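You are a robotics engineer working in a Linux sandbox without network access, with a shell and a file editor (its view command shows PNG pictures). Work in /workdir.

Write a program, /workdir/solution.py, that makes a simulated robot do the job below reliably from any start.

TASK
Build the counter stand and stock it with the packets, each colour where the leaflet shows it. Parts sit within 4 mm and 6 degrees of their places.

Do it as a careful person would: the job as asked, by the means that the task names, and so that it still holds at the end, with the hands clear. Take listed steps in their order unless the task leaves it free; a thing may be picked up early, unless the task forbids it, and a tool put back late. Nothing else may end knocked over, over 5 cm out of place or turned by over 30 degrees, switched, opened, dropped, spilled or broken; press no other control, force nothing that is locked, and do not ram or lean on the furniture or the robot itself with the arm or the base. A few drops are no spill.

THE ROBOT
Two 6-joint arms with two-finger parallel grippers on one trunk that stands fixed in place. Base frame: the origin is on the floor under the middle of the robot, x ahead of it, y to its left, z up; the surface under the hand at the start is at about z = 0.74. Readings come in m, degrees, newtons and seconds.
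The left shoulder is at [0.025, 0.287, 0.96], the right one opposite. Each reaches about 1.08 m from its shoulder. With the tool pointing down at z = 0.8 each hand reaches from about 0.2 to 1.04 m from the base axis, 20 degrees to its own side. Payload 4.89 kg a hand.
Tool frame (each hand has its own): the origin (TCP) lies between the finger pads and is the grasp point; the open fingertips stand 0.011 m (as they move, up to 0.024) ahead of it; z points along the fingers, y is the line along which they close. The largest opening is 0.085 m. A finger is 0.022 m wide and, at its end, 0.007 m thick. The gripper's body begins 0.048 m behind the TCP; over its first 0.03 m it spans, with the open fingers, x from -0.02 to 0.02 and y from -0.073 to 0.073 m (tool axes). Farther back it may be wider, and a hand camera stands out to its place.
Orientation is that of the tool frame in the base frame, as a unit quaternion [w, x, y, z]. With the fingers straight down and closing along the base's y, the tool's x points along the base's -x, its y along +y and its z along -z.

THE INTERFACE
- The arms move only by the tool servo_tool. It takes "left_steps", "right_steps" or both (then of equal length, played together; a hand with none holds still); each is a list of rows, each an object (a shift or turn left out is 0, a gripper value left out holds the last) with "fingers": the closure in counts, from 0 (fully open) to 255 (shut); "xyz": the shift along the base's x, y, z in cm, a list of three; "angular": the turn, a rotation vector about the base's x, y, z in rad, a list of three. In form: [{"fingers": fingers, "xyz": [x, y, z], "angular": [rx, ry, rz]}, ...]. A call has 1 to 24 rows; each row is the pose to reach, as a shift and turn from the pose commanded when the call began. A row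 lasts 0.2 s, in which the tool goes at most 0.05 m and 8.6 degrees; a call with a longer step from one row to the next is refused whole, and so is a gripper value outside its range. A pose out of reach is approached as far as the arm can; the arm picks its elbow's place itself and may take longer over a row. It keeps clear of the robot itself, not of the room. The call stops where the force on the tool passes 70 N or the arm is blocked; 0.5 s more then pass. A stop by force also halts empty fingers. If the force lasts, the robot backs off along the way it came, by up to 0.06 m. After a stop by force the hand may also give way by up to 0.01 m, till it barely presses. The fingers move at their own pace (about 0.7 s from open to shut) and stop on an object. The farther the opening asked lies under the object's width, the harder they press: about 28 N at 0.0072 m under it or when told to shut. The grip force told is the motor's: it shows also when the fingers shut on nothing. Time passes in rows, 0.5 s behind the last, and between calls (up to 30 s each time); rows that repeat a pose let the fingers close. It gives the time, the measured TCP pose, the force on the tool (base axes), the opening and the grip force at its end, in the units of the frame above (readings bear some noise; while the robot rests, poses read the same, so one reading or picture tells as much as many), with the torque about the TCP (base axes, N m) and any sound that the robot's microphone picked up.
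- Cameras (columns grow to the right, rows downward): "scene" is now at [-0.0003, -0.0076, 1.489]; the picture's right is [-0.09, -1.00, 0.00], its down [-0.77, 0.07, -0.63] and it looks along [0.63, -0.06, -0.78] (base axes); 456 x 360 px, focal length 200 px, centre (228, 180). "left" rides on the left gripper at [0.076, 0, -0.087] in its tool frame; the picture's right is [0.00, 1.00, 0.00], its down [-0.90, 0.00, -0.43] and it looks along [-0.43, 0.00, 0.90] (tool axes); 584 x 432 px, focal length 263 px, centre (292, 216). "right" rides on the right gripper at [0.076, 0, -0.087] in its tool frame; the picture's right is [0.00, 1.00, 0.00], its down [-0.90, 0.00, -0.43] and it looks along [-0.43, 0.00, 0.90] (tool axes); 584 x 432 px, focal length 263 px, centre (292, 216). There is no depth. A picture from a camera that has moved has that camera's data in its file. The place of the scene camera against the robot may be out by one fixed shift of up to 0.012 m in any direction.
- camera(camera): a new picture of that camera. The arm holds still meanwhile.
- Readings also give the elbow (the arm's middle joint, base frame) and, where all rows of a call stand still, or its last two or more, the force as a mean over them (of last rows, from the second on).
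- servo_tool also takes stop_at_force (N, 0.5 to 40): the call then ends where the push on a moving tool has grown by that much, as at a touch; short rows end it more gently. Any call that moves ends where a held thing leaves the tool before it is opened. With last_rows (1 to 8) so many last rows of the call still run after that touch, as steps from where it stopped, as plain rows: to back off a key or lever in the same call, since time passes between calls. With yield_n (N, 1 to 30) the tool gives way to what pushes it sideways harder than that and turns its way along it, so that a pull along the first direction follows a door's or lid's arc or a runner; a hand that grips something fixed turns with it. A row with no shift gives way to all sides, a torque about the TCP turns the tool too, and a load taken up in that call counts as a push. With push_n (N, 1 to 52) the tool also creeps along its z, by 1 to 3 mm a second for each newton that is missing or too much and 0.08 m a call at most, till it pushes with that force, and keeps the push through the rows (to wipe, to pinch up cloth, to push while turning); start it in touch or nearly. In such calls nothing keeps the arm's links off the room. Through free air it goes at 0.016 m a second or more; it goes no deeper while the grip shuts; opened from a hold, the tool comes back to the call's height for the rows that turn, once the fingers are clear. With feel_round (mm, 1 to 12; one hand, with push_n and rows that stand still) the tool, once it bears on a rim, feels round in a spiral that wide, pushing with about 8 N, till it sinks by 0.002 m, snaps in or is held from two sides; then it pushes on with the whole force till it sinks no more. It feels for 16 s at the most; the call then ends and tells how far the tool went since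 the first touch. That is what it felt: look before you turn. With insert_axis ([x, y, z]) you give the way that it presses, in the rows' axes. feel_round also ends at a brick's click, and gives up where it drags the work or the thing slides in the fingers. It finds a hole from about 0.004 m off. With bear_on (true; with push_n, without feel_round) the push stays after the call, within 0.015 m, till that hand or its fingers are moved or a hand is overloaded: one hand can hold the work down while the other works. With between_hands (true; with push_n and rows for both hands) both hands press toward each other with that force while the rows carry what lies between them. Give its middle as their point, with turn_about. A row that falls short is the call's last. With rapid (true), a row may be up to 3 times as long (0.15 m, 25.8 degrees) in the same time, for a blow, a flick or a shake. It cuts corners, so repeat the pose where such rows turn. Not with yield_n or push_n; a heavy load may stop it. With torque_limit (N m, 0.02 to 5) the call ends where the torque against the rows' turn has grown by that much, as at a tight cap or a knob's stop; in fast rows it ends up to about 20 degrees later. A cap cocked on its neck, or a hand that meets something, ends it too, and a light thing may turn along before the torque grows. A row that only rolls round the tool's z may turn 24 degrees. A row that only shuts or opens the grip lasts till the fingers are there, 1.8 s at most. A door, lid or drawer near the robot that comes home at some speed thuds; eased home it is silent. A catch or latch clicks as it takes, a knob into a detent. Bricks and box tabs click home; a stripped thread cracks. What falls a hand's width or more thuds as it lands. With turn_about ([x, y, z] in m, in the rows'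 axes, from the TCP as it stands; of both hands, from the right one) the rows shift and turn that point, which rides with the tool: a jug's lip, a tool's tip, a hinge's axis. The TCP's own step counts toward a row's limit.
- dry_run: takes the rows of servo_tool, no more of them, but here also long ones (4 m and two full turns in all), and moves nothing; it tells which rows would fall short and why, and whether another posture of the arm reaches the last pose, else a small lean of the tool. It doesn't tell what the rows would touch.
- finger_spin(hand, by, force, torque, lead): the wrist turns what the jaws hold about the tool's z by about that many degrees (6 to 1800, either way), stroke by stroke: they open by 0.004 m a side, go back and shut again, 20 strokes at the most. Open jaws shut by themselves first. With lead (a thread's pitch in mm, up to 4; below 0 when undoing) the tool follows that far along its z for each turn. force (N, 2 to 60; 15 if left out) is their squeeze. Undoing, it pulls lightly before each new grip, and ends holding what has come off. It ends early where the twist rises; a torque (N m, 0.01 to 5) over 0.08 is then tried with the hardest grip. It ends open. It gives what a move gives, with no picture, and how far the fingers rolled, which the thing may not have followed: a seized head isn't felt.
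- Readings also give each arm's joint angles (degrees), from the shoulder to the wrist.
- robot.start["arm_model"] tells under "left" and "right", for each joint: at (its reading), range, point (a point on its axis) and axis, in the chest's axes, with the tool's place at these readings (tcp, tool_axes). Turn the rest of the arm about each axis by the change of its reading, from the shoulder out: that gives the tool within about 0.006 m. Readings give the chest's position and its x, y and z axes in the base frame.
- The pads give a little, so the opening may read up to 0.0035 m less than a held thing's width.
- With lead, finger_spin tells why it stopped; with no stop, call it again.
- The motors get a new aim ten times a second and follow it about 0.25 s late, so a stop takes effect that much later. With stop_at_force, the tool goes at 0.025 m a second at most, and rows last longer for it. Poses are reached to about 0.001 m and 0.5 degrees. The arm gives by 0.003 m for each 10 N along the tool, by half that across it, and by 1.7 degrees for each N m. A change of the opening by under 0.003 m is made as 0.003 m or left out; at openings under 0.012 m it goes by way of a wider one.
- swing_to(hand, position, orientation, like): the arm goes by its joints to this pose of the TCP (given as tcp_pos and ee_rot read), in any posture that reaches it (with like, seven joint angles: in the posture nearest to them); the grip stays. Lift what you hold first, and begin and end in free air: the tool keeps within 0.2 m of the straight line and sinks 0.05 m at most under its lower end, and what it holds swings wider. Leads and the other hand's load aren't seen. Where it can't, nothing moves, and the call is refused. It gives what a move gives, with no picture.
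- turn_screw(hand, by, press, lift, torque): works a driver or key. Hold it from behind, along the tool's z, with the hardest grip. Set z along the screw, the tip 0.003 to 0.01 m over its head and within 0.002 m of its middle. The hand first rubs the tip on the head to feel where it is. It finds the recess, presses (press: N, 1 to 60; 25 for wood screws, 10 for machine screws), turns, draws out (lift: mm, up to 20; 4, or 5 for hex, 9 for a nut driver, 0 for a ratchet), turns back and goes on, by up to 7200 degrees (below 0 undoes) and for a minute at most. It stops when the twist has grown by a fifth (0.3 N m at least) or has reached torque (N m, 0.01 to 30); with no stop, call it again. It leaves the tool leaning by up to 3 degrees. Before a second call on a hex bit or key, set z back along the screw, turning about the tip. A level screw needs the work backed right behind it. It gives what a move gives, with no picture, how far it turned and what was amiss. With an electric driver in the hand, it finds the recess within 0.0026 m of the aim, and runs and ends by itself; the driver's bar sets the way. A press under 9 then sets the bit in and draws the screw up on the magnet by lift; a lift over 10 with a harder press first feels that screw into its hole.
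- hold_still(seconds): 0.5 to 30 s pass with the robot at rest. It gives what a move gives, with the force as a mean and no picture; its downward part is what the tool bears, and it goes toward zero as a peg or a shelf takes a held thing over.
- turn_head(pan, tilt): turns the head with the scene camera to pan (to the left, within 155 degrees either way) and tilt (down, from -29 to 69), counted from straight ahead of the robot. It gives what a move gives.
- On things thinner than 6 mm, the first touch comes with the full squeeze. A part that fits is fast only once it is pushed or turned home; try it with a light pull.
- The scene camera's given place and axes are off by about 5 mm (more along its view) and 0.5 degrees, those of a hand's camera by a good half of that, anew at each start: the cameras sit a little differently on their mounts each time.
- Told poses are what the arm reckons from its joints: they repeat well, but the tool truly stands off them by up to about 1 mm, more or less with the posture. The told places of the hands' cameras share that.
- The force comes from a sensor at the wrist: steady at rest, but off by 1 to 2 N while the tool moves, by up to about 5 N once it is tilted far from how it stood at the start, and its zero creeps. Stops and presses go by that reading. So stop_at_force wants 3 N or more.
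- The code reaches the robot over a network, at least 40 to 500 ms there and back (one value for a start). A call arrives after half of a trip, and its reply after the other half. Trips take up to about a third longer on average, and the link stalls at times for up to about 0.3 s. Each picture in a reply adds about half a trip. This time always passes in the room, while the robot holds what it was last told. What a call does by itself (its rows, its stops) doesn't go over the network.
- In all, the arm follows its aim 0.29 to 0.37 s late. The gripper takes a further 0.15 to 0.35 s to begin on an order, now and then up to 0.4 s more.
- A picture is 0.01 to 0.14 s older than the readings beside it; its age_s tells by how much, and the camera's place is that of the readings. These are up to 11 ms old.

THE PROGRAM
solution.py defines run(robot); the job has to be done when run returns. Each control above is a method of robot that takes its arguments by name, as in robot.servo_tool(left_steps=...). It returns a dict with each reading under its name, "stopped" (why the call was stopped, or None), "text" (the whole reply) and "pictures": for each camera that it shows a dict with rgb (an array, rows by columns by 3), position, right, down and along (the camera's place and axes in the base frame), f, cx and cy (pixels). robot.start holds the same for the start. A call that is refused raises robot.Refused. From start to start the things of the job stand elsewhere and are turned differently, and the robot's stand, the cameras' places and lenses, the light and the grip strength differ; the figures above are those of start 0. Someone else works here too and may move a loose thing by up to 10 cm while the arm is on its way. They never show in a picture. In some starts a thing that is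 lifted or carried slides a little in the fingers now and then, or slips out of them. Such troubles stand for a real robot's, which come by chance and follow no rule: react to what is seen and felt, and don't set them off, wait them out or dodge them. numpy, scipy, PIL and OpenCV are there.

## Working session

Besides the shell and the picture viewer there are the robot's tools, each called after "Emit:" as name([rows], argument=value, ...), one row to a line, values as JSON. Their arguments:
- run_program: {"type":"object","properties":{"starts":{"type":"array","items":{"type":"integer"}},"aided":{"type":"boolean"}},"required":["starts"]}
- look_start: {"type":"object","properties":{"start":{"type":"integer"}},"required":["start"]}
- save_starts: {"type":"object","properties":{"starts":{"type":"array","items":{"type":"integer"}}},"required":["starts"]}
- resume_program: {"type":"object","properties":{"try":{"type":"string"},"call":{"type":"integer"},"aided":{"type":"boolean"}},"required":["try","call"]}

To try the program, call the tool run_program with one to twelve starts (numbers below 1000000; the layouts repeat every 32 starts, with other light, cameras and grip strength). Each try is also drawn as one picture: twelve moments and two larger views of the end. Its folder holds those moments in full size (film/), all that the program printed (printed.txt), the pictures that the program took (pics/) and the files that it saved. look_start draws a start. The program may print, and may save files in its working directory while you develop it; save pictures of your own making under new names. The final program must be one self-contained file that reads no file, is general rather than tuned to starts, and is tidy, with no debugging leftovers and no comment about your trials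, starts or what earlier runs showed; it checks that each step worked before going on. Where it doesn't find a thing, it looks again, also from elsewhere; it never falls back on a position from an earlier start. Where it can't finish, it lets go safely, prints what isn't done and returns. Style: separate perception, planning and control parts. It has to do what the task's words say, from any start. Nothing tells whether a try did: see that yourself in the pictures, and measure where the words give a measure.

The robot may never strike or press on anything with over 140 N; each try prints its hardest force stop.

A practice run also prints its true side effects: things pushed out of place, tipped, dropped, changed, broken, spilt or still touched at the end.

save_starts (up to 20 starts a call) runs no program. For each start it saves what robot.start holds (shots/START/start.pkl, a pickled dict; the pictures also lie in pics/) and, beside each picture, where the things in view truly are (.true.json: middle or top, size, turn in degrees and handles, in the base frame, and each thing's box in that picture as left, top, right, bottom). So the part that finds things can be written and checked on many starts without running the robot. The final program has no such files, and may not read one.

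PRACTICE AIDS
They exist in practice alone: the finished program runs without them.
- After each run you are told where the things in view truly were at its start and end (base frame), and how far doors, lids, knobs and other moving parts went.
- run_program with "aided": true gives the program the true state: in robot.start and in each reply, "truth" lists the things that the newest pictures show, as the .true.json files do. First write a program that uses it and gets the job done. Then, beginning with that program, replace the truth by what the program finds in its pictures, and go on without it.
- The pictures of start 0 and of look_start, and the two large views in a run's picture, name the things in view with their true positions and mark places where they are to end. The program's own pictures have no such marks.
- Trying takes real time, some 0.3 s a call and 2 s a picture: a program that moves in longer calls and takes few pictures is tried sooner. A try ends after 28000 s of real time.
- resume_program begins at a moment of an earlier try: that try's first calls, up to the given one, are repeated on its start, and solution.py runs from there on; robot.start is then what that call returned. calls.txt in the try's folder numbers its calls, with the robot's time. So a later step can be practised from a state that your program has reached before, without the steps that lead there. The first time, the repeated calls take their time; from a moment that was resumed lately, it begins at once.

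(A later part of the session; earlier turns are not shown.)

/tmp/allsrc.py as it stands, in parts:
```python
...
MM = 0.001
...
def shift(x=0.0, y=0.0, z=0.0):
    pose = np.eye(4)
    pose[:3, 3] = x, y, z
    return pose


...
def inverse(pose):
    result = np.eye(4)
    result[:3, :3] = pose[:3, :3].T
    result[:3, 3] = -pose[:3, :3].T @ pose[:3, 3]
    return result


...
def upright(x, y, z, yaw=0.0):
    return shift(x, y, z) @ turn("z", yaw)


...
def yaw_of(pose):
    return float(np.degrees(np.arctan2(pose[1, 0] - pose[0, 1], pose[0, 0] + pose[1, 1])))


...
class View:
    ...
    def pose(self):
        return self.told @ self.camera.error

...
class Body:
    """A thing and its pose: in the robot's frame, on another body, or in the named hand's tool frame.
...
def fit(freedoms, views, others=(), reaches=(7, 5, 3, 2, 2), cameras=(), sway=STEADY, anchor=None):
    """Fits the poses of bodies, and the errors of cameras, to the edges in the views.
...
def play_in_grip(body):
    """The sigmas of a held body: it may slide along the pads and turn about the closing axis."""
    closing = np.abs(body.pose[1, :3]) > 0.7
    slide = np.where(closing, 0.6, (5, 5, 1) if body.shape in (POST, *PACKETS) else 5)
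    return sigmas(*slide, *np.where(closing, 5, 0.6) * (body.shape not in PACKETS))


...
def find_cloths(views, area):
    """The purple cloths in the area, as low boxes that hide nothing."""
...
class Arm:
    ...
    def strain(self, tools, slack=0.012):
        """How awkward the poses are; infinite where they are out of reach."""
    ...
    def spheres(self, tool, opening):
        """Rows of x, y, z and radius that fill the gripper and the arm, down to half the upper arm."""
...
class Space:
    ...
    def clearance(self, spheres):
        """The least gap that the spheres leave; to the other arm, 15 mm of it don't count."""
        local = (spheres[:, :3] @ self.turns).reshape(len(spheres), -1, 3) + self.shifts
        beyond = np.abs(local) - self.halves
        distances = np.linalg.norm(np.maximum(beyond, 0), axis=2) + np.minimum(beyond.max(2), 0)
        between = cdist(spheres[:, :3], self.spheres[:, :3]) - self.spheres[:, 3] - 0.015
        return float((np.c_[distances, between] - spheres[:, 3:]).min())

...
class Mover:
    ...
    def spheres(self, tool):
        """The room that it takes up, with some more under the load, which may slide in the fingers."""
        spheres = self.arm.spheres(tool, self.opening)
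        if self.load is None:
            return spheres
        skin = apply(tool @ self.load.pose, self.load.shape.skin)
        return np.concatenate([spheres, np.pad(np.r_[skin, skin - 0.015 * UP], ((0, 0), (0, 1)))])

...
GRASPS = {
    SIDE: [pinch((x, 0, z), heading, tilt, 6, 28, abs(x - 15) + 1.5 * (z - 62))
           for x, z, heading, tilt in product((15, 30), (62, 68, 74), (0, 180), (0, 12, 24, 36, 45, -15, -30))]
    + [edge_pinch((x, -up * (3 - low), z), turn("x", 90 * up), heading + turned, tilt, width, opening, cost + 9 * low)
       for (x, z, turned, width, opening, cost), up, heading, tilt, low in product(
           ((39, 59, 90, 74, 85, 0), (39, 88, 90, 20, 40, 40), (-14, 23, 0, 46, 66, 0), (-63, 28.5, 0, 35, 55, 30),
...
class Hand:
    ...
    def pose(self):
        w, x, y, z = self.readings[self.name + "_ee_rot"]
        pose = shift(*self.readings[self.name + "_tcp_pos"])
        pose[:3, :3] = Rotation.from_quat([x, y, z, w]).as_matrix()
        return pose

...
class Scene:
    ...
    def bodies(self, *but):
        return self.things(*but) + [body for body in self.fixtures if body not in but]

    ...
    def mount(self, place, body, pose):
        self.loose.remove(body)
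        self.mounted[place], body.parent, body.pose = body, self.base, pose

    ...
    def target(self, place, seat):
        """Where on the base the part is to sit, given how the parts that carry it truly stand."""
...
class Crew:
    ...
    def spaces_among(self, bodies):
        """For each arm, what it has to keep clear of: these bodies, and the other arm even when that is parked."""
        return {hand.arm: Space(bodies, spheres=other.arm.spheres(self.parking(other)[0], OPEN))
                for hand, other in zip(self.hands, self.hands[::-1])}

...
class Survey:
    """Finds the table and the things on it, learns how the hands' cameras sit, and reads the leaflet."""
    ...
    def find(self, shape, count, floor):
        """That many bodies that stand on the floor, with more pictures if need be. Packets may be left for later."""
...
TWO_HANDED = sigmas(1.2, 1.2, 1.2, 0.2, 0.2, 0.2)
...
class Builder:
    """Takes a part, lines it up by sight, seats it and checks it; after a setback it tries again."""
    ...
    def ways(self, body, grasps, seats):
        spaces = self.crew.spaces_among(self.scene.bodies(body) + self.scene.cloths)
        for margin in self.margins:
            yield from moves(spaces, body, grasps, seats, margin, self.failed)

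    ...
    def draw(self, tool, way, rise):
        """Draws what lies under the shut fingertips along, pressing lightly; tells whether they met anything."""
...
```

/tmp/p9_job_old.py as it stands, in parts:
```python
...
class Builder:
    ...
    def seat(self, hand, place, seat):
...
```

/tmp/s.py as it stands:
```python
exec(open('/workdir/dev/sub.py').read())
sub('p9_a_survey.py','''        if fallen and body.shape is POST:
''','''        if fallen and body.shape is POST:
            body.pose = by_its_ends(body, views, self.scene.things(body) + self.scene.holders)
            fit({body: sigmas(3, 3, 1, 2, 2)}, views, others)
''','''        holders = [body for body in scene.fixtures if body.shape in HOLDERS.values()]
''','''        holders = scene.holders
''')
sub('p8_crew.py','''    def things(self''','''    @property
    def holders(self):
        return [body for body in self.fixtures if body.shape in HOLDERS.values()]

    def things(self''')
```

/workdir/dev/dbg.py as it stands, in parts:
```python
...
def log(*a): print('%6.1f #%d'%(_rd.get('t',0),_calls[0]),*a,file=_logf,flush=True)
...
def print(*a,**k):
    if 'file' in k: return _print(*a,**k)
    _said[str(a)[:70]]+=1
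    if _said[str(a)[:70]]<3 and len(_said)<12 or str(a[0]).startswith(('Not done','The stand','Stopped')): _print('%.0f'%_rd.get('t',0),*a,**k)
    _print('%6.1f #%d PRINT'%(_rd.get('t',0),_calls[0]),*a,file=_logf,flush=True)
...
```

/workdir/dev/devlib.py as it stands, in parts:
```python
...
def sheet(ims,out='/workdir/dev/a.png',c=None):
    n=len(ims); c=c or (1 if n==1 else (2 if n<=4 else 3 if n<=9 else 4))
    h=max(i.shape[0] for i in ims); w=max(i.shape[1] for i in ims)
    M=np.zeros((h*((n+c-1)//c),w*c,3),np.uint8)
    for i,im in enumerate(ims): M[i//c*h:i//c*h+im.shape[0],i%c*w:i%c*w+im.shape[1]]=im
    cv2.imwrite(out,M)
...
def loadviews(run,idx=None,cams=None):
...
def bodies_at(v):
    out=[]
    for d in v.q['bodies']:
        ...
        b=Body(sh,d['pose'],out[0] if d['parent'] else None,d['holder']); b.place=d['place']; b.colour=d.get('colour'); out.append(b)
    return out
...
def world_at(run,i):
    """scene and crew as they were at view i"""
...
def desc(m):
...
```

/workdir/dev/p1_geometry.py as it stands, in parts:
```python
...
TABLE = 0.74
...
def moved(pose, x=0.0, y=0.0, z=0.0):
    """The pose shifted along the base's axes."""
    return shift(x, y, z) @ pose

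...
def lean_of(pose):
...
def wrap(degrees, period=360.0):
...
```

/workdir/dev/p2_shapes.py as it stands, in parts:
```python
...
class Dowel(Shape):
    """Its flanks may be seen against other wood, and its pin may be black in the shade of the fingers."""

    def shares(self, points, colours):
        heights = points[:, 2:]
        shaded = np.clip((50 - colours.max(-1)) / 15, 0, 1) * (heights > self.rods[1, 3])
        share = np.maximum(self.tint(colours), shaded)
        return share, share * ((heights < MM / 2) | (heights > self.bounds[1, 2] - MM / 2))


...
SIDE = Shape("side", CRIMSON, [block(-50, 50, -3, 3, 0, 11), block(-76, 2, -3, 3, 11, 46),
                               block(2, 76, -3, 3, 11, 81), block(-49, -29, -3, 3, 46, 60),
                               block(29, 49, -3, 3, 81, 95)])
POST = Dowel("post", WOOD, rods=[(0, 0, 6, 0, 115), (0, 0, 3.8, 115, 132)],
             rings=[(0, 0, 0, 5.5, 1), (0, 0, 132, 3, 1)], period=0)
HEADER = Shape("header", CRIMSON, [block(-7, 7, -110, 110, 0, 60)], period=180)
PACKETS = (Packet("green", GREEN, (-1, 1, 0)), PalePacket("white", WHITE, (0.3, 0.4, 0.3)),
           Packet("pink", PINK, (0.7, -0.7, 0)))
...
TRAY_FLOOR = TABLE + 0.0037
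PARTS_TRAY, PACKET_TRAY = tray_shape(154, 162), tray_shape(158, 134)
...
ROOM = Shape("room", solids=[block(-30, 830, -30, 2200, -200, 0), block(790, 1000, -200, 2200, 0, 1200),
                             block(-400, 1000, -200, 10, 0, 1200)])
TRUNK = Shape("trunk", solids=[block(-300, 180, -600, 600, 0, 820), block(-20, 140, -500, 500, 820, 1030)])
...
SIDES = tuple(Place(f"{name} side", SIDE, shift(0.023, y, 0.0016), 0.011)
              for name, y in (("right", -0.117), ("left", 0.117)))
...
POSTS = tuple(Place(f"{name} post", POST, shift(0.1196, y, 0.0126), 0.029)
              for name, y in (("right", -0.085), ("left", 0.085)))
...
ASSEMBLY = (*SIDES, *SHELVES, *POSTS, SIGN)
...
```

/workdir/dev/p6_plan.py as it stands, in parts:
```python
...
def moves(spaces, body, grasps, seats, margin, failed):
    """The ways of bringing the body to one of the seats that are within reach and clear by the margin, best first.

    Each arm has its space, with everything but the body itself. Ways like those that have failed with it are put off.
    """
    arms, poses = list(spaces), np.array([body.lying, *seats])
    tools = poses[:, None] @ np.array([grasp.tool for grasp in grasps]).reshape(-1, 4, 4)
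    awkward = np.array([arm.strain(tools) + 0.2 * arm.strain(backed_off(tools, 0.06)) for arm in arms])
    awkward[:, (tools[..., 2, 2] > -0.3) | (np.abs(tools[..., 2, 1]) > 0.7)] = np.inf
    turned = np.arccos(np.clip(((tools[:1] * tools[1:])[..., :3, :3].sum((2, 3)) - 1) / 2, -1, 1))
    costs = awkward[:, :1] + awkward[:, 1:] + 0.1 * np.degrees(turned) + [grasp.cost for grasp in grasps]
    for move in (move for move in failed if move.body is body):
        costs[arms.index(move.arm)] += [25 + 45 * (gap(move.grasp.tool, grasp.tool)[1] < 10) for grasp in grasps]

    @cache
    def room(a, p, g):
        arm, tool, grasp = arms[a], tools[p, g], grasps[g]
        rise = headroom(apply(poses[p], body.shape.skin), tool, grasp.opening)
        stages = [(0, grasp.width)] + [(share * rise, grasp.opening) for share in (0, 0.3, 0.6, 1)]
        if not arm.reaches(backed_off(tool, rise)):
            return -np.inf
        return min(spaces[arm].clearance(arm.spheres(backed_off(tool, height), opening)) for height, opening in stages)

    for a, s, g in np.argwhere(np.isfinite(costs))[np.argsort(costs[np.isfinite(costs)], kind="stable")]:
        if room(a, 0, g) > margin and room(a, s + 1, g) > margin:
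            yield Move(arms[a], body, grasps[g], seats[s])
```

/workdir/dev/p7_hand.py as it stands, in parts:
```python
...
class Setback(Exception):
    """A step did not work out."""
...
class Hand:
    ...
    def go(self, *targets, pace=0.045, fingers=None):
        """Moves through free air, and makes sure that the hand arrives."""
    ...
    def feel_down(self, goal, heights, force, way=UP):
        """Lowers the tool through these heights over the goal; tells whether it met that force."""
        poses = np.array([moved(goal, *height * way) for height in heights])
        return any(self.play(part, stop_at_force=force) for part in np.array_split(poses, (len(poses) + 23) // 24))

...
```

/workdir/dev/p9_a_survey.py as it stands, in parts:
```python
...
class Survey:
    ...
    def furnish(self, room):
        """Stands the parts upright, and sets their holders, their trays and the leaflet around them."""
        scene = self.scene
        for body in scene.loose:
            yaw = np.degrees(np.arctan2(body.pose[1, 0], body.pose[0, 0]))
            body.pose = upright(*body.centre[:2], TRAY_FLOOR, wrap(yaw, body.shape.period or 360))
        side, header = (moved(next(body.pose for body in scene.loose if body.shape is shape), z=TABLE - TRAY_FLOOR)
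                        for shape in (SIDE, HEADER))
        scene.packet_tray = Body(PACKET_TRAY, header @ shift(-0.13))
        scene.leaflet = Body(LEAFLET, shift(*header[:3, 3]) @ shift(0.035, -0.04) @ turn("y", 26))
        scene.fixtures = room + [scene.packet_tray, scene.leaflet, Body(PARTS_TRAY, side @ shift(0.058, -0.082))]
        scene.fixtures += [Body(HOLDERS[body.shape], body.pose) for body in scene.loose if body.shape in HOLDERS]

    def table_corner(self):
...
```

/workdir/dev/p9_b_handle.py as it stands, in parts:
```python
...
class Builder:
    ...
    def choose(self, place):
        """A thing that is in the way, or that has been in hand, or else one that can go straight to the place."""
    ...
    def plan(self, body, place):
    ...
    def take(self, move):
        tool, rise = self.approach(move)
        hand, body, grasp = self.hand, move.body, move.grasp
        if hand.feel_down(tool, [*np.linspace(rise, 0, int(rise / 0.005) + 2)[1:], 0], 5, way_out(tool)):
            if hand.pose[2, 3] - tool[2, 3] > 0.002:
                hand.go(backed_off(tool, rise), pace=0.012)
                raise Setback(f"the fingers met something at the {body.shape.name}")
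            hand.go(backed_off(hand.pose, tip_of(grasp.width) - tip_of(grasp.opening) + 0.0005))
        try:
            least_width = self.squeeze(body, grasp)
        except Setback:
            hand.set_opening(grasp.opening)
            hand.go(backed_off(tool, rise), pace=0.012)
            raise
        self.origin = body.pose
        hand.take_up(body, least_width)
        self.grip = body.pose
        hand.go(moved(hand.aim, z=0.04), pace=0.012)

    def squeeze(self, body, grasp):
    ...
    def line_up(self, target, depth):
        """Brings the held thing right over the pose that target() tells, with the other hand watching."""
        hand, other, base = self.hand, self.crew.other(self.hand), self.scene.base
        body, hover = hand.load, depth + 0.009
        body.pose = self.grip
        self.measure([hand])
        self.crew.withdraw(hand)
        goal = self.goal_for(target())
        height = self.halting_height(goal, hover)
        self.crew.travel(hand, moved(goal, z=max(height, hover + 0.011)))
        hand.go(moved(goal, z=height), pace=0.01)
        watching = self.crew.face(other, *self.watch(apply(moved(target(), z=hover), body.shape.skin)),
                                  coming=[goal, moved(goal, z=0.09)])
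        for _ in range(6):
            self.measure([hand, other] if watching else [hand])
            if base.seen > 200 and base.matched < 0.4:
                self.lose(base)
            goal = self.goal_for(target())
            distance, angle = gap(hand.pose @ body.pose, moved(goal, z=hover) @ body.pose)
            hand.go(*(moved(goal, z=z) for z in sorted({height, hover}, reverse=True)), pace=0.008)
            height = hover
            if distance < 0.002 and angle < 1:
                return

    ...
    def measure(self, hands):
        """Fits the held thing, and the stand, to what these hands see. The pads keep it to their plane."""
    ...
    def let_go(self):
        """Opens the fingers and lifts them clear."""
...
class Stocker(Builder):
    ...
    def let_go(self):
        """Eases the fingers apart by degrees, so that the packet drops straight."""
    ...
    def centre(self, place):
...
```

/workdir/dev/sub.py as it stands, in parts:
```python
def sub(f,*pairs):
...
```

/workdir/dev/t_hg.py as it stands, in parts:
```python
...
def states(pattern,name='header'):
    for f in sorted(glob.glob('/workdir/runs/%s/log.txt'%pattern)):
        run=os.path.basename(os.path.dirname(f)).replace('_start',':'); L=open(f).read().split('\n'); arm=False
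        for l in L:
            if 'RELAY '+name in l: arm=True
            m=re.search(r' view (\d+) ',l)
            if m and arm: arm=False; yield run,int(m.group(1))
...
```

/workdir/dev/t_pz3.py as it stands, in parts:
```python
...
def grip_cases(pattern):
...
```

```bash
cd /workdir/dev; cat > t_pz4.py <<'E'
exec(open('/workdir/dev/t_pz3.py').read().split("if __name__=='__main__':\n  mode")[0])
ims=[]
for run,one,two,dz in grip_cases('0[23]*'):
    if (run,one[0]) not in (('021:75',75),('026:136',64),('035:5003',64),('039:5110',68),('021:97',86),('031:403',54)): continue
    V,_=loadviews(run,one); views=[V[one[0]]]; B=bodies_at(views[0]); b=next(x for x in B if x.holder); b.pose=b.pose@shift(z=dz*MM)
    o=dict(reaches=(9,7,5,3,2,2),sway=TWO_HANDED,anchor=views[0])
    fit({b:play_in_grip(b)},views,B,**o); print(run,b.seen,b.matched)
    im=draw(views[0],[b],2,mask=True)[100:700,450:720].copy(); ims.append(im)
sheet(ims,c=6)
E
python3 t_pz4.py
```

```text
021:75 58 0.7931034482758621
021:97 51 0.803921568627451
026:136 74 0.7432432432432432
031:403 74 0.7297297297297297
035:5003 63 0.7777777777777778
039:5110 75 0.72
```

View /workdir/dev/a.png

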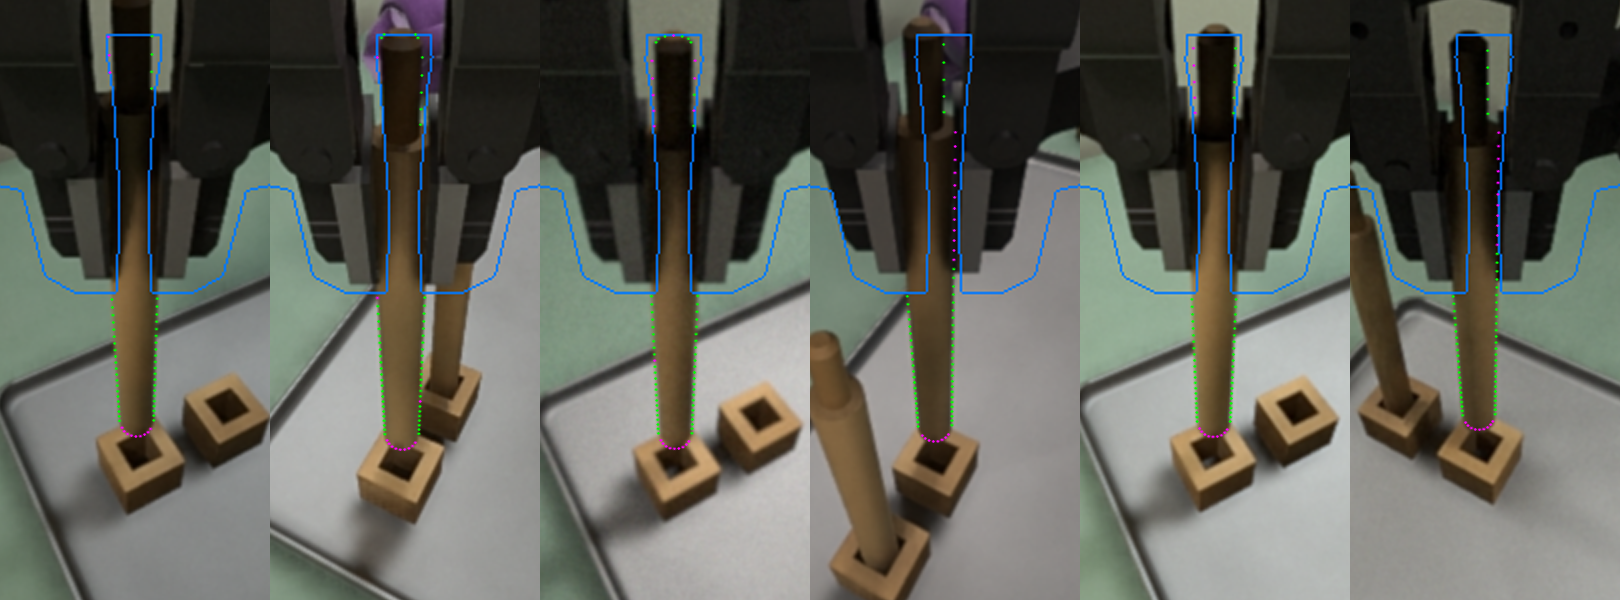

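```bash
cd /workdir/dev; cat > ed.py <<'E'
exec(open('/workdir/dev/sub.py').read())
sub('p2_shapes.py','''        return share, share * ((heights < MM / 2) | (heights > self.bounds[1, 2] - MM / 2))''','''        return share, share * (heights > self.bounds[1, 2] - MM / 2)''',
'''    """Its flanks may be seen against other wood, and its pin may be black in the shade of the fingers."""''','''    """All of it but the tip may be seen against other wood, and its pin may be black in the fingers' shade."""''')
E
python3 ed.py; python3 t_pz3.py grip '0[23]*'; grep -n "creases\|POST" p4_find.py; sed -n '/^def by_its_ends/,/^def [a-z]/p;/^def right_way_round/,/^def [a-z]/p' p4_find.py; cat t_seek.py | head -60
```

```text
021:97 [86] [87, 88] [ 0.58 -0.76  0.05] [4.92 0.6  2.92] [ 5.38 -1.09  2.9 ] 0.94/51 0.91/123
022:102 [61] [62, 63] [ 0.35 -0.88  1.15] [49.69 13.95 29.13] [50.35 11.09 30.25] 0.89/79 0.99/107
022:103 [65] [66, 67] [ 1.3  -0.01  0.27] [ 4.94 -0.4   3.8 ] [6.12 0.8  3.53] 0.96/72 0.92/107
107
5 [0.2  0.06 0.2  0.18 0.09 0.14 0.14 0.15 0.15 0.79 0.92]
50 [0.76 0.47 0.72 0.59 0.35 0.35 0.66 0.8  0.76 0.94 0.97]
90 [6.5  1.52 4.19 2.61 0.83 0.82 6.5  1.75 4.28 0.99 0.99]
100 [10.22 17.64  6.76 49.69 13.95 29.13 50.35 18.15 30.25  1.    1.  ]
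86:    stride = 1 if shape is POST else 2
197:        image, mask = evidence(view, POST, known)
204:    return post.pose @ shift(z=slides[slide] * MM) @ (look_alikes(POST)[0] if flipped else np.eye(4))
218:        if len(found) < count and apart and merit > (1.23 if shape is POST else 0.95):
def right_way_round(body, play, views, others):
    """The body, or one of its look-alikes if that suits the views better."""
    rivals = [Body(body.shape, body.pose @ turned) for turned in look_alikes(body.shape)]
    for rival in rivals:
        fit({rival: play}, views, others, sway=ROUGH)
    return max([body, *rivals], key=lambda one: print_height(one, views) if one.shape is HEADER else one.merit)


def by_its_ends(post, views, known):
def by_its_ends(post, views, known):
    """The post's pose, slid along itself or turned end over end to suit the width that the views show along it."""
    stations, slides = np.arange(-50, 183), np.arange(-35, 36)
    along = stations - slides[:, None]
    profiles = np.interp([along, 132 - along], (-1, 1, 114, 116, 131, 133), (0, 1, 1, 0.62, 0.62, 0))
    misfits = 0.03 * np.abs(slides) + [[0], [1]]
    for view in views:
        x, y, _ = apply(inverse(post.pose), view.pose[:3, 3])
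        strip = post.pose @ turn("z", np.degrees(np.arctan2(y, x))) @ turn("y", -90) @ shift(stations[0] * MM, -0.011)
        image, mask = evidence(view, POST, known)
        share, shown = view.flattened(image, strip, (len(stations), 23), MM, mask)
        widths, seen = share.sum(1), shown.all(1)
        shaft = widths[seen & (np.abs(stations - 66) < 45)]
        if len(shaft) > 15 and np.median(shaft) > 8:
            misfits = misfits + np.abs(profiles - widths / np.median(shaft))[..., seen].sum(-1)
    flipped, slide = np.unravel_index(misfits.argmin(), misfits.shape)
    return post.pose @ shift(z=slides[slide] * MM) @ (look_alikes(POST)[0] if flipped else np.eye(4))


def find_parts(shape, guesses, play, views, count, known=(), fixtures=()):
exec(open('/workdir/dev/devlib.py').read())
import re
def cases(pat,what='post'):
    for d in sorted(glob.glob('/workdir/runs/%s/log.txt'%pat)):
        run=d.split('/')[3].replace('_start',':'); L=open(d).read().split('\n'); seen=set()
        for i,l in enumerate(L):
            m=re.search(r'find %s \[([\d, ]+)\]'%what,l)
            if m and any('SEEK' in x for x in L[max(0,i-20):i]) and len(m[1].split(','))<=4: yield run,eval(m[1]+',')
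            if run.startswith('029') and 'DROP' in l:
                idx=[int(x.split('view')[1].split()[0]) for x in L[i:] if ' view ' in x][:4]; yield run,idx
TN={'post':'sign post','side':'stepped side','shelf':'pocket shelf','header':'header sign'}
if __name__=='__main__':
  what=sys.argv[1]; shape={'post':POST,'side':SIDE,'shelf':SHELF,'header':HEADER}[what]; ims=[]
  for pat in sys.argv[2:]:
    done=set()
    for run,idx in cases(pat,what):
        scene,crew,v=world_at(run,idx[-1]); V,_=loadviews(run,idx); views=list(V.values())
        T={tuple(t['centre']):t for v in views for t in v.truth or [] if t['name']==TN[what]}
        known=[b for b in scene.things() if b.shape is shape]
        T=[t for t in T.values() if all(np.linalg.norm(b.centre-t['centre'])>.012 for b in known)]
        key=(run,str([t['centre'] for t in T]),len(scene.mounted))
        if key in done: continue
        done.add(key)
        c=np.array(T[-1]['centre']) if T else scene.base.centre
        t0=time.time(); F=Survey(crew).identify(shape,views,np.clip(around(c+[.04,.03,0],.27),*scene.area))
        print(run,idx[0],len(scene.mounted),[(t['centre'],t['tilt']) for t in T],'->',[('%.0f'%(1000*min([np.linalg.norm(b.centre-t['centre']) for t in T] or [9])),'%.2f'%b.matched) for b in F],'%.1fs'%(time.time()-t0),flush=True)
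```

```bash
cd /workdir/dev; (SRC=bak28/ timeout 550 python3 t_seek.py post '029*' '03[0-9]*' > /tmp/o1.txt 2>&1 & timeout 550 python3 t_seek.py post '029*' '03[0-9]*' > /tmp/o2.txt 2>&1; wait); paste -d'\n' <(sed 's/\[.*\] ->/ ->/' /tmp/o1.txt) <(sed 's/.*->/        ->/' /tmp/o2.txt) | paste - - | cut -c1-170
```

```text
029:160 14 0  -> [('24', '0.70'), ('43', '0.73'), ('1', '0.77')] 2.0s	        -> [('19', '0.72'), ('39', '0.68'), ('10', '0.77')] 1.9s
029:160 21 0  -> [('2', '0.71'), ('17', '0.72')] 1.8s	        -> [('4', '0.74'), ('1', '0.69'), ('16', '0.61')] 1.7s
029:161 14 0  -> [('2', '0.71')] 1.6s	        -> [('7', '0.74'), ('36', '0.59'), ('23', '0.64')] 1.7s
029:161 21 0  -> [('3', '0.79'), ('16', '0.83')] 1.8s	        -> [('4', '0.81'), ('2', '0.75')] 1.8s
029:162 14 0  -> [('2', '0.77'), ('21', '0.69'), ('31', '0.65')] 1.9s	        -> [('1', '0.81'), ('25', '0.71'), ('16', '0.65')] 2.0s
029:162 21 0  -> [('5', '0.85'), ('12', '0.79'), ('32', '0.69')] 1.9s	        -> [('4', '0.80'), ('19', '0.82'), ('31', '0.70')] 2.0s
029:163 14 0  -> [('4', '0.79')] 1.5s	        -> [('5', '0.88')] 1.7s
029:163 21 0  -> [('2', '0.78'), ('2', '0.78'), ('21', '0.60')] 1.6s	        -> [('2', '0.80'), ('1', '0.76'), ('16', '0.57')] 1.7s
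029:164 14 0  -> [('20', '0.79'), ('47', '0.65'), ('37', '0.63')] 1.8s	        -> [('40', '0.69')] 1.8s
029:164 21 0  -> [('2', '0.69'), ('8', '0.74'), ('2', '0.79')] 1.7s	        -> [('4', '0.75'), ('24', '0.70'), ('5', '0.75')] 1.8s
030:107 55 4  -> [('6', '0.65'), ('19', '0.71'), ('43', '0.54')] 1.6s	        -> [('5', '0.74'), ('27', '0.64'), ('19', '0.53')] 1.6s
030:107 100 5  -> [('15', '0.76'), ('18', '0.65')] 1.5s	        -> [('4', '0.73')] 1.6s
030:108 55 4  -> [] 1.6s	        -> [] 1.6s
030:108 93 3  -> [] 1.6s	        -> [('13', '0.66'), ('8', '0.68')] 1.7s
030:108 134 5  -> [('17', '0.83'), ('28', '0.87'), ('5', '0.79')] 1.8s	        -> [('6', '0.84'), ('18', '0.82'), ('23', '0.82')] 1.8s
030:111 55 4  -> [] 1.7s	        -> [] 1.7s
030:111 93 3  -> [('1', '0.92'), ('51', '0.66')] 1.8s	        -> [('0', '0.83'), ('25', '0.81'), ('48', '0.65')] 1.9s
030:111 178 5  -> [] 1.6s	        -> [('218', '0.86')] 1.7s
030:111 224 4  -> [('2', '0.83')] 1.8s	        -> [('1', '0.80')] 1.7s
030:112 55 4  -> [] 1.6s	        -> [] 1.6s
030:112 93 3  -> [('2', '0.70'), ('17', '0.75'), ('57', '0.70')] 1.8s	        -> [('1', '0.79'), ('12', '0.67')] 1.9s
030:112 134 5  -> [('5', '0.80'), ('32', '0.66'), ('18', '0.73')] 1.8s	        -> [('4', '0.87'), ('21', '0.85'), ('40', '0.61')] 1.8s
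030:113 55 4  -> [('6', '0.79'), ('270', '0.51'), ('284', '0.44')] 1.6s	        -> [('5', '0.86'), ('23', '0.75'), ('286', '0.44')] 1.6s
030:113 94 5  -> [('3', '0.70'), ('21', '0.74'), ('32', '0.75')] 1.9s	        -> [('4', '0.76'), ('28', '0.67'), ('12', '0.67')] 1.8s
030:113 123 5  -> [('19', '0.81'), ('231', '0.77'), ('45', '0.75')] 1.7s	        -> [('1', '0.65'), ('45', '0.78'), ('241', '0.84')] 1.9s
030:113 180 0  -> [('220', '0.50'), ('225', '0.48')] 1.6s	        -> [('218', '0.53'), ('218', '0.38'), ('222', '0.38')] 1.7s
032:113 55 4  -> [('5', '0.97'), ('208', '0.63'), ('207', '0.54')] 1.6s	        -> [('5', '0.98'), ('176', '0.51'), ('182', '0.51')] 1.6s
032:113 79 5  -> [('16', '0.87'), ('6', '0.88'), ('2', '0.86')] 1.9s	        -> [('15', '0.84'), ('5', '0.88'), ('14', '0.81')] 1.9s
```

```bash
cd /workdir/dev; cat > t_py.py <<'E'
exec(open('/workdir/dev/devlib.py').read())
import re
done=set()
for f in sorted(glob.glob('/workdir/runs/0[23]*/log.txt'),reverse=True):
    run=os.path.basename(os.path.dirname(f)).replace('_start',':'); lay=int(run.split(':')[1])%32
    if lay in done: continue
    T=open(f).read()
    i=T.find('FILL right post')
    if i<0 or 'PRINT' in T[:i]: continue
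    m=re.search(r' view (\d+) ',T[i:])
    if not m: continue
    try: scene,crew,v=world_at(run,int(m.group(1)))
    except Exception as e: continue
    V0,_=loadviews(run,list(range(11))); scene.cloths=find_cloths(list(V0.values()),scene.area)
    done.add(lay); b=Builder(crew,Survey(crew)); b.places=ASSEMBLY; out=[]
    ty=yaw_of(next(x.pose for x in scene.fixtures if x.shape is PARTS_TRAY))
    P=sorted((x for x in scene.loose if x.shape is POST),key=lambda x:x.pose[1,3])
    for p in P: p.pose=upright(*p.pose[:2,3],TRAY_FLOOR,ty)
    for p,pl in zip(P,POSTS):
        S=[scene.base.pose@s for s in pl.seats()]
        for seats in (S,S[:1]):
            mv=next(b.ways(p,GRASPS[POST],seats),None)
            if mv:
                sp=crew.spaces_among(scene.bodies(p)+scene.cloths)[mv.arm]
                cl=[sp.clearance(mv.arm.spheres(T_@mv.grasp.tool,mv.grasp.opening))*1000 for T_ in (p.pose,mv.seat)]
                st=[float(mv.arm.strain(T_@mv.grasp.tool)) for T_ in (p.pose,mv.seat)]
            out.append(mv and '%s>%.0f r%.0f/%.0f s%.0f'%(desc(mv),yaw_of(inverse(scene.base.pose)@mv.seat),*cl,sum(st)))
        scene.mount(pl,p,pl.pose)
    print('%2d'%lay,' | '.join('%-33s'%o for o in out),flush=True)
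E
python3 t_py.py | sort -n
```

```text
 2 L h0 t42 c52>-30 r5/2 s0          | L h-60 t30 c40>0 r3/5 s23         | L h-30 t15 c15>0 r59/4 s0         | L h-30 t15 c15>0 r59/4 s0        
 4 L h30 t15 c15>-30 r5/12 s0        | L h-60 t15 c25>0 r10/5 s0         | L h0 t0 c0>0 r61/9 s0             | L h0 t0 c0>0 r61/9 s0            
 5 L h0 t0 c0>0 r61/9 s6             | L h0 t0 c0>0 r61/9 s6            
 6 L h-90 t45 c192>30 r65/1 s32      | None                             
 7 L h-60 t15 c15>30 r9/3 s3         | L h-60 t15 c25>0 r9/5 s6          | L h0 t0 c0>0 r61/9 s0             | L h0 t0 c0>0 r61/9 s0            
 8 L h0 t42 c42>0 r5/14 s0           | L h0 t42 c42>0 r5/14 s0           | L h-30 t15 c15>0 r59/5 s0         | L h-30 t15 c15>0 r59/5 s0        
 9 R h30 t42 c42>0 r3/5 s9           | R h30 t42 c42>0 r3/5 s9           | L h-30 t42 c42>0 r59/5 s3         | L h-30 t42 c42>0 r59/5 s3        
10 L h30 t15 c15>-30 r5/12 s0        | L h30 t15 c15>0 r5/2 s6           | L h0 t0 c0>0 r61/8 s0             | L h0 t0 c0>0 r61/8 s0            
11 R h30 t30 c30>0 r5/5 s0           | R h30 t30 c30>0 r5/5 s0           | L h-30 t15 c15>0 r59/5 s0         | L h-30 t15 c15>0 r59/5 s0        
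12 L h0 t42 c42>-30 r4/5 s0          | L h-60 t30 c40>0 r3/5 s24         | L h-30 t15 c15>0 r59/4 s1         | L h-30 t15 c15>0 r59/4 s1        
13 L h0 t30 c40>-30 r3/3 s0          | L h-90 t42 c52>0 r9/5 s10         | L h0 t0 c0>0 r61/9 s9             | L h0 t0 c0>0 r61/9 s9            
14 L h30 t30 c30>-60 r5/4 s0         | L h-90 t42 c52>0 r9/5 s4          | L h0 t0 c0>0 r61/8 s0             | L h0 t0 c0>0 r61/8 s0            
15 L h-60 t15 c15>30 r9/4 s0         | L h-60 t15 c25>0 r10/5 s0         | L h0 t0 c0>0 r61/9 s0             | L h0 t0 c0>0 r61/9 s0            
16 R h60 t30 c30>-30 r7/4 s0         | R h60 t30 c40>0 r9/6 s0           | L h0 t0 c0>0 r61/9 s0             | L h0 t0 c0>0 r61/9 s0            
17 L h30 t30 c30>-30 r5/13 s0        | L h0 t30 c40>0 r3/14 s0           | L h0 t0 c0>0 r61/9 s4             | L h0 t0 c0>0 r61/9 s4            
18 R h60 t42 c42>-30 r6/4 s0         | R h60 t42 c52>0 r8/6 s0           | L h0 t15 c15>0 r59/13 s0          | L h0 t15 c15>0 r59/13 s0         
19 L h-60 t15 c15>30 r9/4 s9         | L h0 t30 c40>0 r3/6 s0            | L h0 t0 c0>0 r61/10 s0            | L h0 t0 c0>0 r61/10 s0           
20 L h30 t30 c30>-60 r5/4 s0         | L h-90 t42 c52>0 r9/5 s4          | L h0 t0 c0>0 r61/9 s0             | L h0 t0 c0>0 r61/9 s0            
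21 L h30 t30 c30>-60 r5/5 s0         | L h-90 t42 c52>0 r9/5 s5          | L h0 t0 c0>0 r61/9 s0             | L h0 t0 c0>0 r61/9 s0            
22 L h30 t15 c15>-30 r5/12 s0        | L h-60 t15 c25>0 r9/5 s0          | L h0 t0 c0>0 r61/9 s0             | L h0 t0 c0>0 r61/9 s0            
23 R h30 t15 c15>0 r5/4 s0           | R h30 t15 c15>0 r5/4 s0           | L h0 t15 c15>0 r59/12 s0          | L h0 t15 c15>0 r59/12 s0         
25 L h30 t30 c30>-60 r5/4 s0         | L h-90 t42 c52>0 r9/5 s6          | L h0 t0 c0>0 r61/9 s1             | L h0 t0 c0>0 r61/9 s1            
26 L h-60 t15 c15>30 r9/4 s8         | L h0 t30 c40>0 r3/16 s0           | L h0 t0 c0>0 r61/10 s0            | L h0 t0 c0>0 r61/10 s0           
28 R h30 t54 c54>0 r4/6 s0           | R h30 t54 c54>0 r4/6 s0           | L h-30 t42 c42>0 r59/5 s0         | L h-30 t42 c42>0 r59/5 s0        
29 L h30 t30 c30>-60 r5/4 s0         | L h-90 t42 c52>0 r9/5 s4          | L h0 t0 c0>0 r61/9 s0             | L h0 t0 c0>0 r61/9 s0            
30 R h60 t42 c42>-30 r7/5 s8         | R h60 t42 c52>0 r7/7 s8           | L h-30 t15 c15>0 r59/5 s2         | L h-30 t15 c15>0 r59/5 s2        
31 L h0 t42 c52>-60 r5/6 s0          | L h-90 t42 c52>0 r9/5 s28         | L h0 t15 c15>0 r59/12 s0          | L h0 t15 c15>0 r59/12 s0         
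```

```bash
cd /workdir/dev; grep -n "def wrap" -A4 p1_geometry.py; cat > ed.py <<'E'
exec(open('/workdir/dev/sub.py').read())
sub('p6_plan.py','''    Each arm has its space, with everything but the body itself. Ways like those that have failed with it are put off.
''','''    Each arm has its space, with everything but the body itself. A part that stands upright goes to the first seat
    unless that is much harder. Ways like those that have failed with the body are put off.
''','''    for move in (move for move in failed if move.body is body):''','''    costs[:, 1:] += 40 * (body.shape not in PACKETS and lean_of(body.pose) < 10)
    for move in (move for move in failed if move.body is body):''')
sub('p9_a_survey.py','''        """Stands the parts upright, and sets their holders, their trays and the leaflet around them."""
        scene = self.scene
        for body in scene.loose:
            yaw = np.degrees(np.arctan2(body.pose[1, 0], body.pose[0, 0]))
            body.pose = upright(*body.centre[:2], TRAY_FLOOR, wrap(yaw, body.shape.period or 360))
        side, header = (moved(next(body.pose for body in scene.loose if body.shape is shape), z=TABLE - TRAY_FLOOR)
                        for shape in (SIDE, HEADER))
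''','''        """Stands the parts upright, and sets their holders, their trays and the leaflet around them.

        The round posts are taken to be turned as the sides are, which share their tray.
        """
        scene = self.scene
        side, header = (next(body for body in scene.loose if body.shape is shape) for shape in (SIDE, HEADER))
        for body in scene.loose:
            x, y = (side if body.shape is POST else body).pose[:2, 0]
            yaw = 45 + wrap(np.degrees(np.arctan2(y, x)) - 45, body.shape.period or 360)
            body.pose = upright(*body.centre[:2], TRAY_FLOOR, yaw)
        side, header = (moved(body.pose, z=TABLE - TRAY_FLOOR) for body in (side, header))
''')
sub('p9_b_handle.py','''        body.pose = self.grip
        self.measure([hand])
''','''        body.pose = self.grip
        if body.shape is not POST:
            self.measure([hand])
''','''        """Brings the held thing right over the pose that target() tells, with the other hand watching."""
''','''        """Brings the held thing right over the pose that target() tells, with the other hand watching.

        How far a post has swung between the pads shows only to the other hand.
        """
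''','''        hand.go(moved(hand.aim, z=0.04), pace=0.012)
''','''        if hand.feel_through(hand.aim, [*np.arange(0.005, 0.041, 0.005), 0.04], 20):
            self.let_go()
            body.pose = self.origin
            raise Setback(f"the {body.shape.name} sticks where it stands")
''')
import re
for f in ('p7_hand.py','p9_b_handle.py'):
    s=open(f).read().replace('feel_down','feel_through').replace('"""Lowers the tool through these heights','"""Moves the tool through these heights'); open(f,'w').write(s)
E
python3 ed.py; awk 'length>120' p*.py; grep -n feel_down *.py | head -3
cat > t_py2.py <<'E'
exec(open('/workdir/dev/devlib.py').read())
import re
done=set()
for f in sorted(glob.glob('/workdir/runs/0[123]*/log.txt'),reverse=True):
    run=os.path.basename(os.path.dirname(f)).replace('_start',':'); lay=int(run.split(':')[1])%32
    if lay in done: continue
    T=open(f).read()
    i=T.find('FILL right side')
    m=re.search(r' view (\d+) ',T[i:])
    if i<0 or not m: continue
    try:
        scene,crew,v=world_at(run,int(m.group(1)))
        V0,_=loadviews(run,list(range(11))); scene.cloths=find_cloths(list(V0.values()),scene.area)
        su=Survey(crew); pk=[b for b in scene.loose if b.shape in PACKETS]; scene.loose=[b for b in scene.loose if b not in pk]
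        su.furnish([Body(ROOM, shift(*scene.corner, TABLE)), Body(TRUNK, shift())]); scene.loose+=pk
    except Exception as e: continue
    if len(scene.loose)<14: continue
    done.add(lay); b=Builder(crew,su); b.places=ASSEMBLY; out=[]
    for pl in ASSEMBLY:
        p=b.choose(pl); mv=b.plan(p,pl)
        if mv:
            sp=crew.spaces_among(scene.bodies(p)+scene.cloths)[mv.arm]
            cl=[sp.clearance(mv.arm.spheres(T_@mv.grasp.tool,mv.grasp.opening))*1000 for T_ in (p.pose,mv.seat)]
            st=[float(mv.arm.strain(T_@mv.grasp.tool)) for T_ in (p.pose,mv.seat)]
        if pl not in SIDES or not mv: out.append(mv and '%s>%.0f r%.0f s%.0f'%(desc(mv),yaw_of(mv.seat@inverse(p.pose)),min(cl),sum(st)))
        scene.mount(pl,p,pl.pose)
    print('%2d'%lay,'|'.join('%-27s'%o for o in out),flush=True)
E
python3 t_py2.py | sort -n
```

```text
75:def wrap(degrees, period=360.0):
76-    return (degrees + period / 2) % period - period / 2
77-
78-
79-def gap(a, b):
ed.py:44:    s=open(f).read().replace('feel_down','feel_through').replace('"""Lowers the tool through these heights','"""Moves the tool through these heights'); open(f,'w').write(s)
 0 R h0 t0 c40>-87 r8 s0      |L h-90 t0 c0>-87 r6 s0     |L h-90 t42 c52>3 r6 s5     |L h0 t0 c0>3 r9 s0         |R h90 t0 c0>-0 r15 s0      
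 1 R h0 t0 c40>-89 r8 s0      |L h-90 t0 c0>-89 r6 s0     |L h-60 t15 c25>1 r6 s9     |L h0 t0 c0>1 r9 s0         |R h90 t0 c0>2 r15 s0       
 2 R h0 t0 c40>-93 r8 s0      |L h-90 t15 c15>-93 r6 s11  |L h0 t42 c52>-33 r2 s0     |L h-30 t15 c15>-3 r4 s0    |R h90 t0 c0>-5 r15 s0      
 3 L h0 t0 c40>-88 r8 s0      |L h-90 t15 c15>-88 r6 s0   |L h0 t42 c42>2 r5 s0       |L h0 t15 c15>2 r13 s0      |R h90 t15 c36>-0 r14 s22   
 4 L h0 t0 c40>-85 r8 s0      |L h-90 t0 c0>-85 r6 s0     |L h-60 t15 c25>5 r6 s0     |L h0 t0 c0>5 r9 s0         |R h90 t0 c0>2 r15 s0       
 5 L h0 t0 c40>-92 r8 s0      |L h-90 t0 c0>-92 r6 s0     |L h30 t15 c15>-2 r4 s0     |L h0 t0 c0>-2 r9 s0        |R h90 t0 c0>-3 r15 s0      
 6 R h0 t0 c40>-86 r8 s0      |R h0 t15 c55>-86 r9 s7     |R h60 t54 c64>4 r8 s30     |L h-30 t30 c30>4 r5 s0     |R h-90 t0 c0>-0 r15 s13    
 7 L h0 t0 c40>-89 r8 s0      |L h-90 t0 c0>-89 r6 s0     |L h-60 t15 c25>1 r6 s6     |L h0 t0 c0>1 r9 s0         |R h90 t0 c0>-0 r15 s0      
 8 L h0 t0 c40>-92 r8 s0      |L h-90 t15 c15>-90 r6 s9   |L h0 t42 c42>-0 r5 s0      |L h-30 t15 c15>-0 r4 s0    |None                       
 9 R h0 t0 c40>-94 r8 s0      |R h-90 t15 c15>-94 r6 s2   |R h30 t42 c42>-4 r3 s9     |L h-30 t42 c42>-4 r6 s3    |R h-90 t0 c0>-4 r15 s11    
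10 R h0 t0 c40>-90 r8 s0      |L h-90 t0 c0>-90 r6 s0     |L h30 t15 c15>0 r3 s6      |L h0 t0 c0>0 r9 s0         |R h90 t0 c0>-0 r15 s0      
11 R h0 t0 c40>-89 r8 s0      |R h-90 t0 c0>-83 r6 s0     |R h30 t30 c30>1 r5 s0      |L h-30 t15 c15>1 r4 s0     |R h-90 t0 c0>-0 r15 s0     
12 L h0 t0 c40>-91 r8 s0      |L h-90 t15 c15>-91 r6 s12  |L h0 t42 c42>-31 r4 s0     |L h-30 t15 c15>-1 r4 s0    |R h90 t30 c30>-2 r12 s6    
13 R h0 t0 c40>-92 r8 s0      |L h-90 t0 c0>-92 r6 s6     |L h-90 t42 c52>-2 r6 s10   |L h0 t0 c0>-2 r9 s8        |R h90 t0 c0>-2 r15 s0      
14 R h0 t0 c40>-90 r8 s0      |L h-90 t0 c0>-90 r6 s0     |L h-90 t42 c52>0 r6 s4     |L h0 t0 c0>0 r9 s0         |R h90 t0 c0>-0 r15 s0      
15 L h0 t0 c40>-90 r8 s0      |L h-90 t0 c0>-90 r6 s0     |L h-60 t15 c25>-0 r6 s0    |L h0 t0 c0>-0 r9 s0        |R h90 t0 c0>0 r15 s0       
16 R h0 t0 c40>-89 r8 s0      |L h-90 t0 c0>-89 r6 s0     |R h30 t30 c40>1 r3 s0      |L h0 t0 c0>1 r9 s0         |R h-90 t0 c0>0 r15 s0      
17 L h0 t0 c40>-90 r8 s0      |L h-90 t0 c0>-90 r6 s0     |L h0 t30 c40>-0 r3 s0      |L h0 t0 c0>-0 r9 s4        |R h90 t15 c15>-0 r14 s6    
18 R h0 t0 c40>-91 r8 s0      |L h-90 t15 c15>-92 r6 s0   |R h60 t42 c52>-1 r7 s0     |L h0 t15 c15>-1 r13 s0     |R h-90 t0 c0>-0 r15 s0     
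19 R h0 t0 c40>-94 r8 s0      |L h-90 t0 c0>-94 r6 s0     |L h0 t30 c40>-4 r3 s0      |L h0 t0 c0>-4 r9 s0        |R h90 t0 c0>-2 r15 s0      
20 R h0 t0 c40>-90 r8 s0      |L h-90 t0 c0>-73 r6 s0     |L h-90 t42 c52>0 r6 s4     |L h0 t0 c0>0 r9 s0         |R h90 t0 c0>0 r15 s0       
21 L h0 t0 c40>-86 r8 s0      |L h-90 t0 c0>-86 r6 s0     |L h-90 t42 c52>4 r6 s5     |L h0 t0 c0>4 r9 s0         |R h90 t0 c0>-0 r15 s0      
22 R h0 t0 c40>-87 r8 s0      |L h-90 t0 c0>-87 r6 s0     |L h-60 t15 c25>3 r6 s0     |L h0 t0 c0>3 r9 s0         |R h90 t0 c0>1 r15 s0       
23 R h0 t0 c40>-94 r8 s0      |R h-90 t0 c0>-94 r6 s0     |R h30 t15 c15>-4 r4 s0     |L h0 t15 c15>-4 r13 s0     |R h-90 t0 c0>-1 r15 s0     
25 L h0 t0 c40>-84 r8 s0      |L h-90 t0 c0>-84 r6 s0     |L h-90 t42 c52>6 r6 s6     |L h0 t0 c0>6 r9 s0         |R h90 t0 c0>-0 r15 s0      
26 L h0 t0 c40>-84 r8 s0      |L h-90 t0 c0>-84 r6 s0     |L h0 t30 c40>6 r3 s0       |L h0 t0 c0>6 r9 s0         |R h90 t15 c15>-1 r14 s1    
27 R h0 t0 c40>-90 r8 s0      |L h-90 t0 c0>-90 r6 s0     |L h-90 t42 c52>0 r6 s4     |L h0 t0 c0>0 r9 s0         |R h90 t0 c0>-0 r15 s0      
28 R h0 t0 c40>-92 r8 s0      |R h-90 t15 c15>-92 r6 s0   |R h30 t54 c54>-2 r4 s0     |L h-30 t42 c42>-2 r6 s0    |R h-90 t0 c0>-0 r15 s5     
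29 R h0 t0 c40>-87 r8 s0      |L h-90 t0 c0>-87 r6 s0     |L h-90 t42 c52>3 r6 s4     |L h0 t0 c0>3 r9 s0         |R h90 t0 c0>-0 r15 s0      
30 R h0 t0 c40>-90 r8 s0      |L h-90 t15 c15>-90 r6 s18  |R h60 t42 c52>-0 r7 s8     |L h-30 t15 c15>-0 r4 s2    |R h-90 t0 c0>-0 r15 s0     
31 R h0 t0 c40>-87 r8 s0      |L h-90 t15 c15>-87 r6 s1   |L h-90 t42 c52>3 r6 s28    |L h0 t15 c15>3 r13 s0      |R h90 t0 c0>-0 r15 s0      
```

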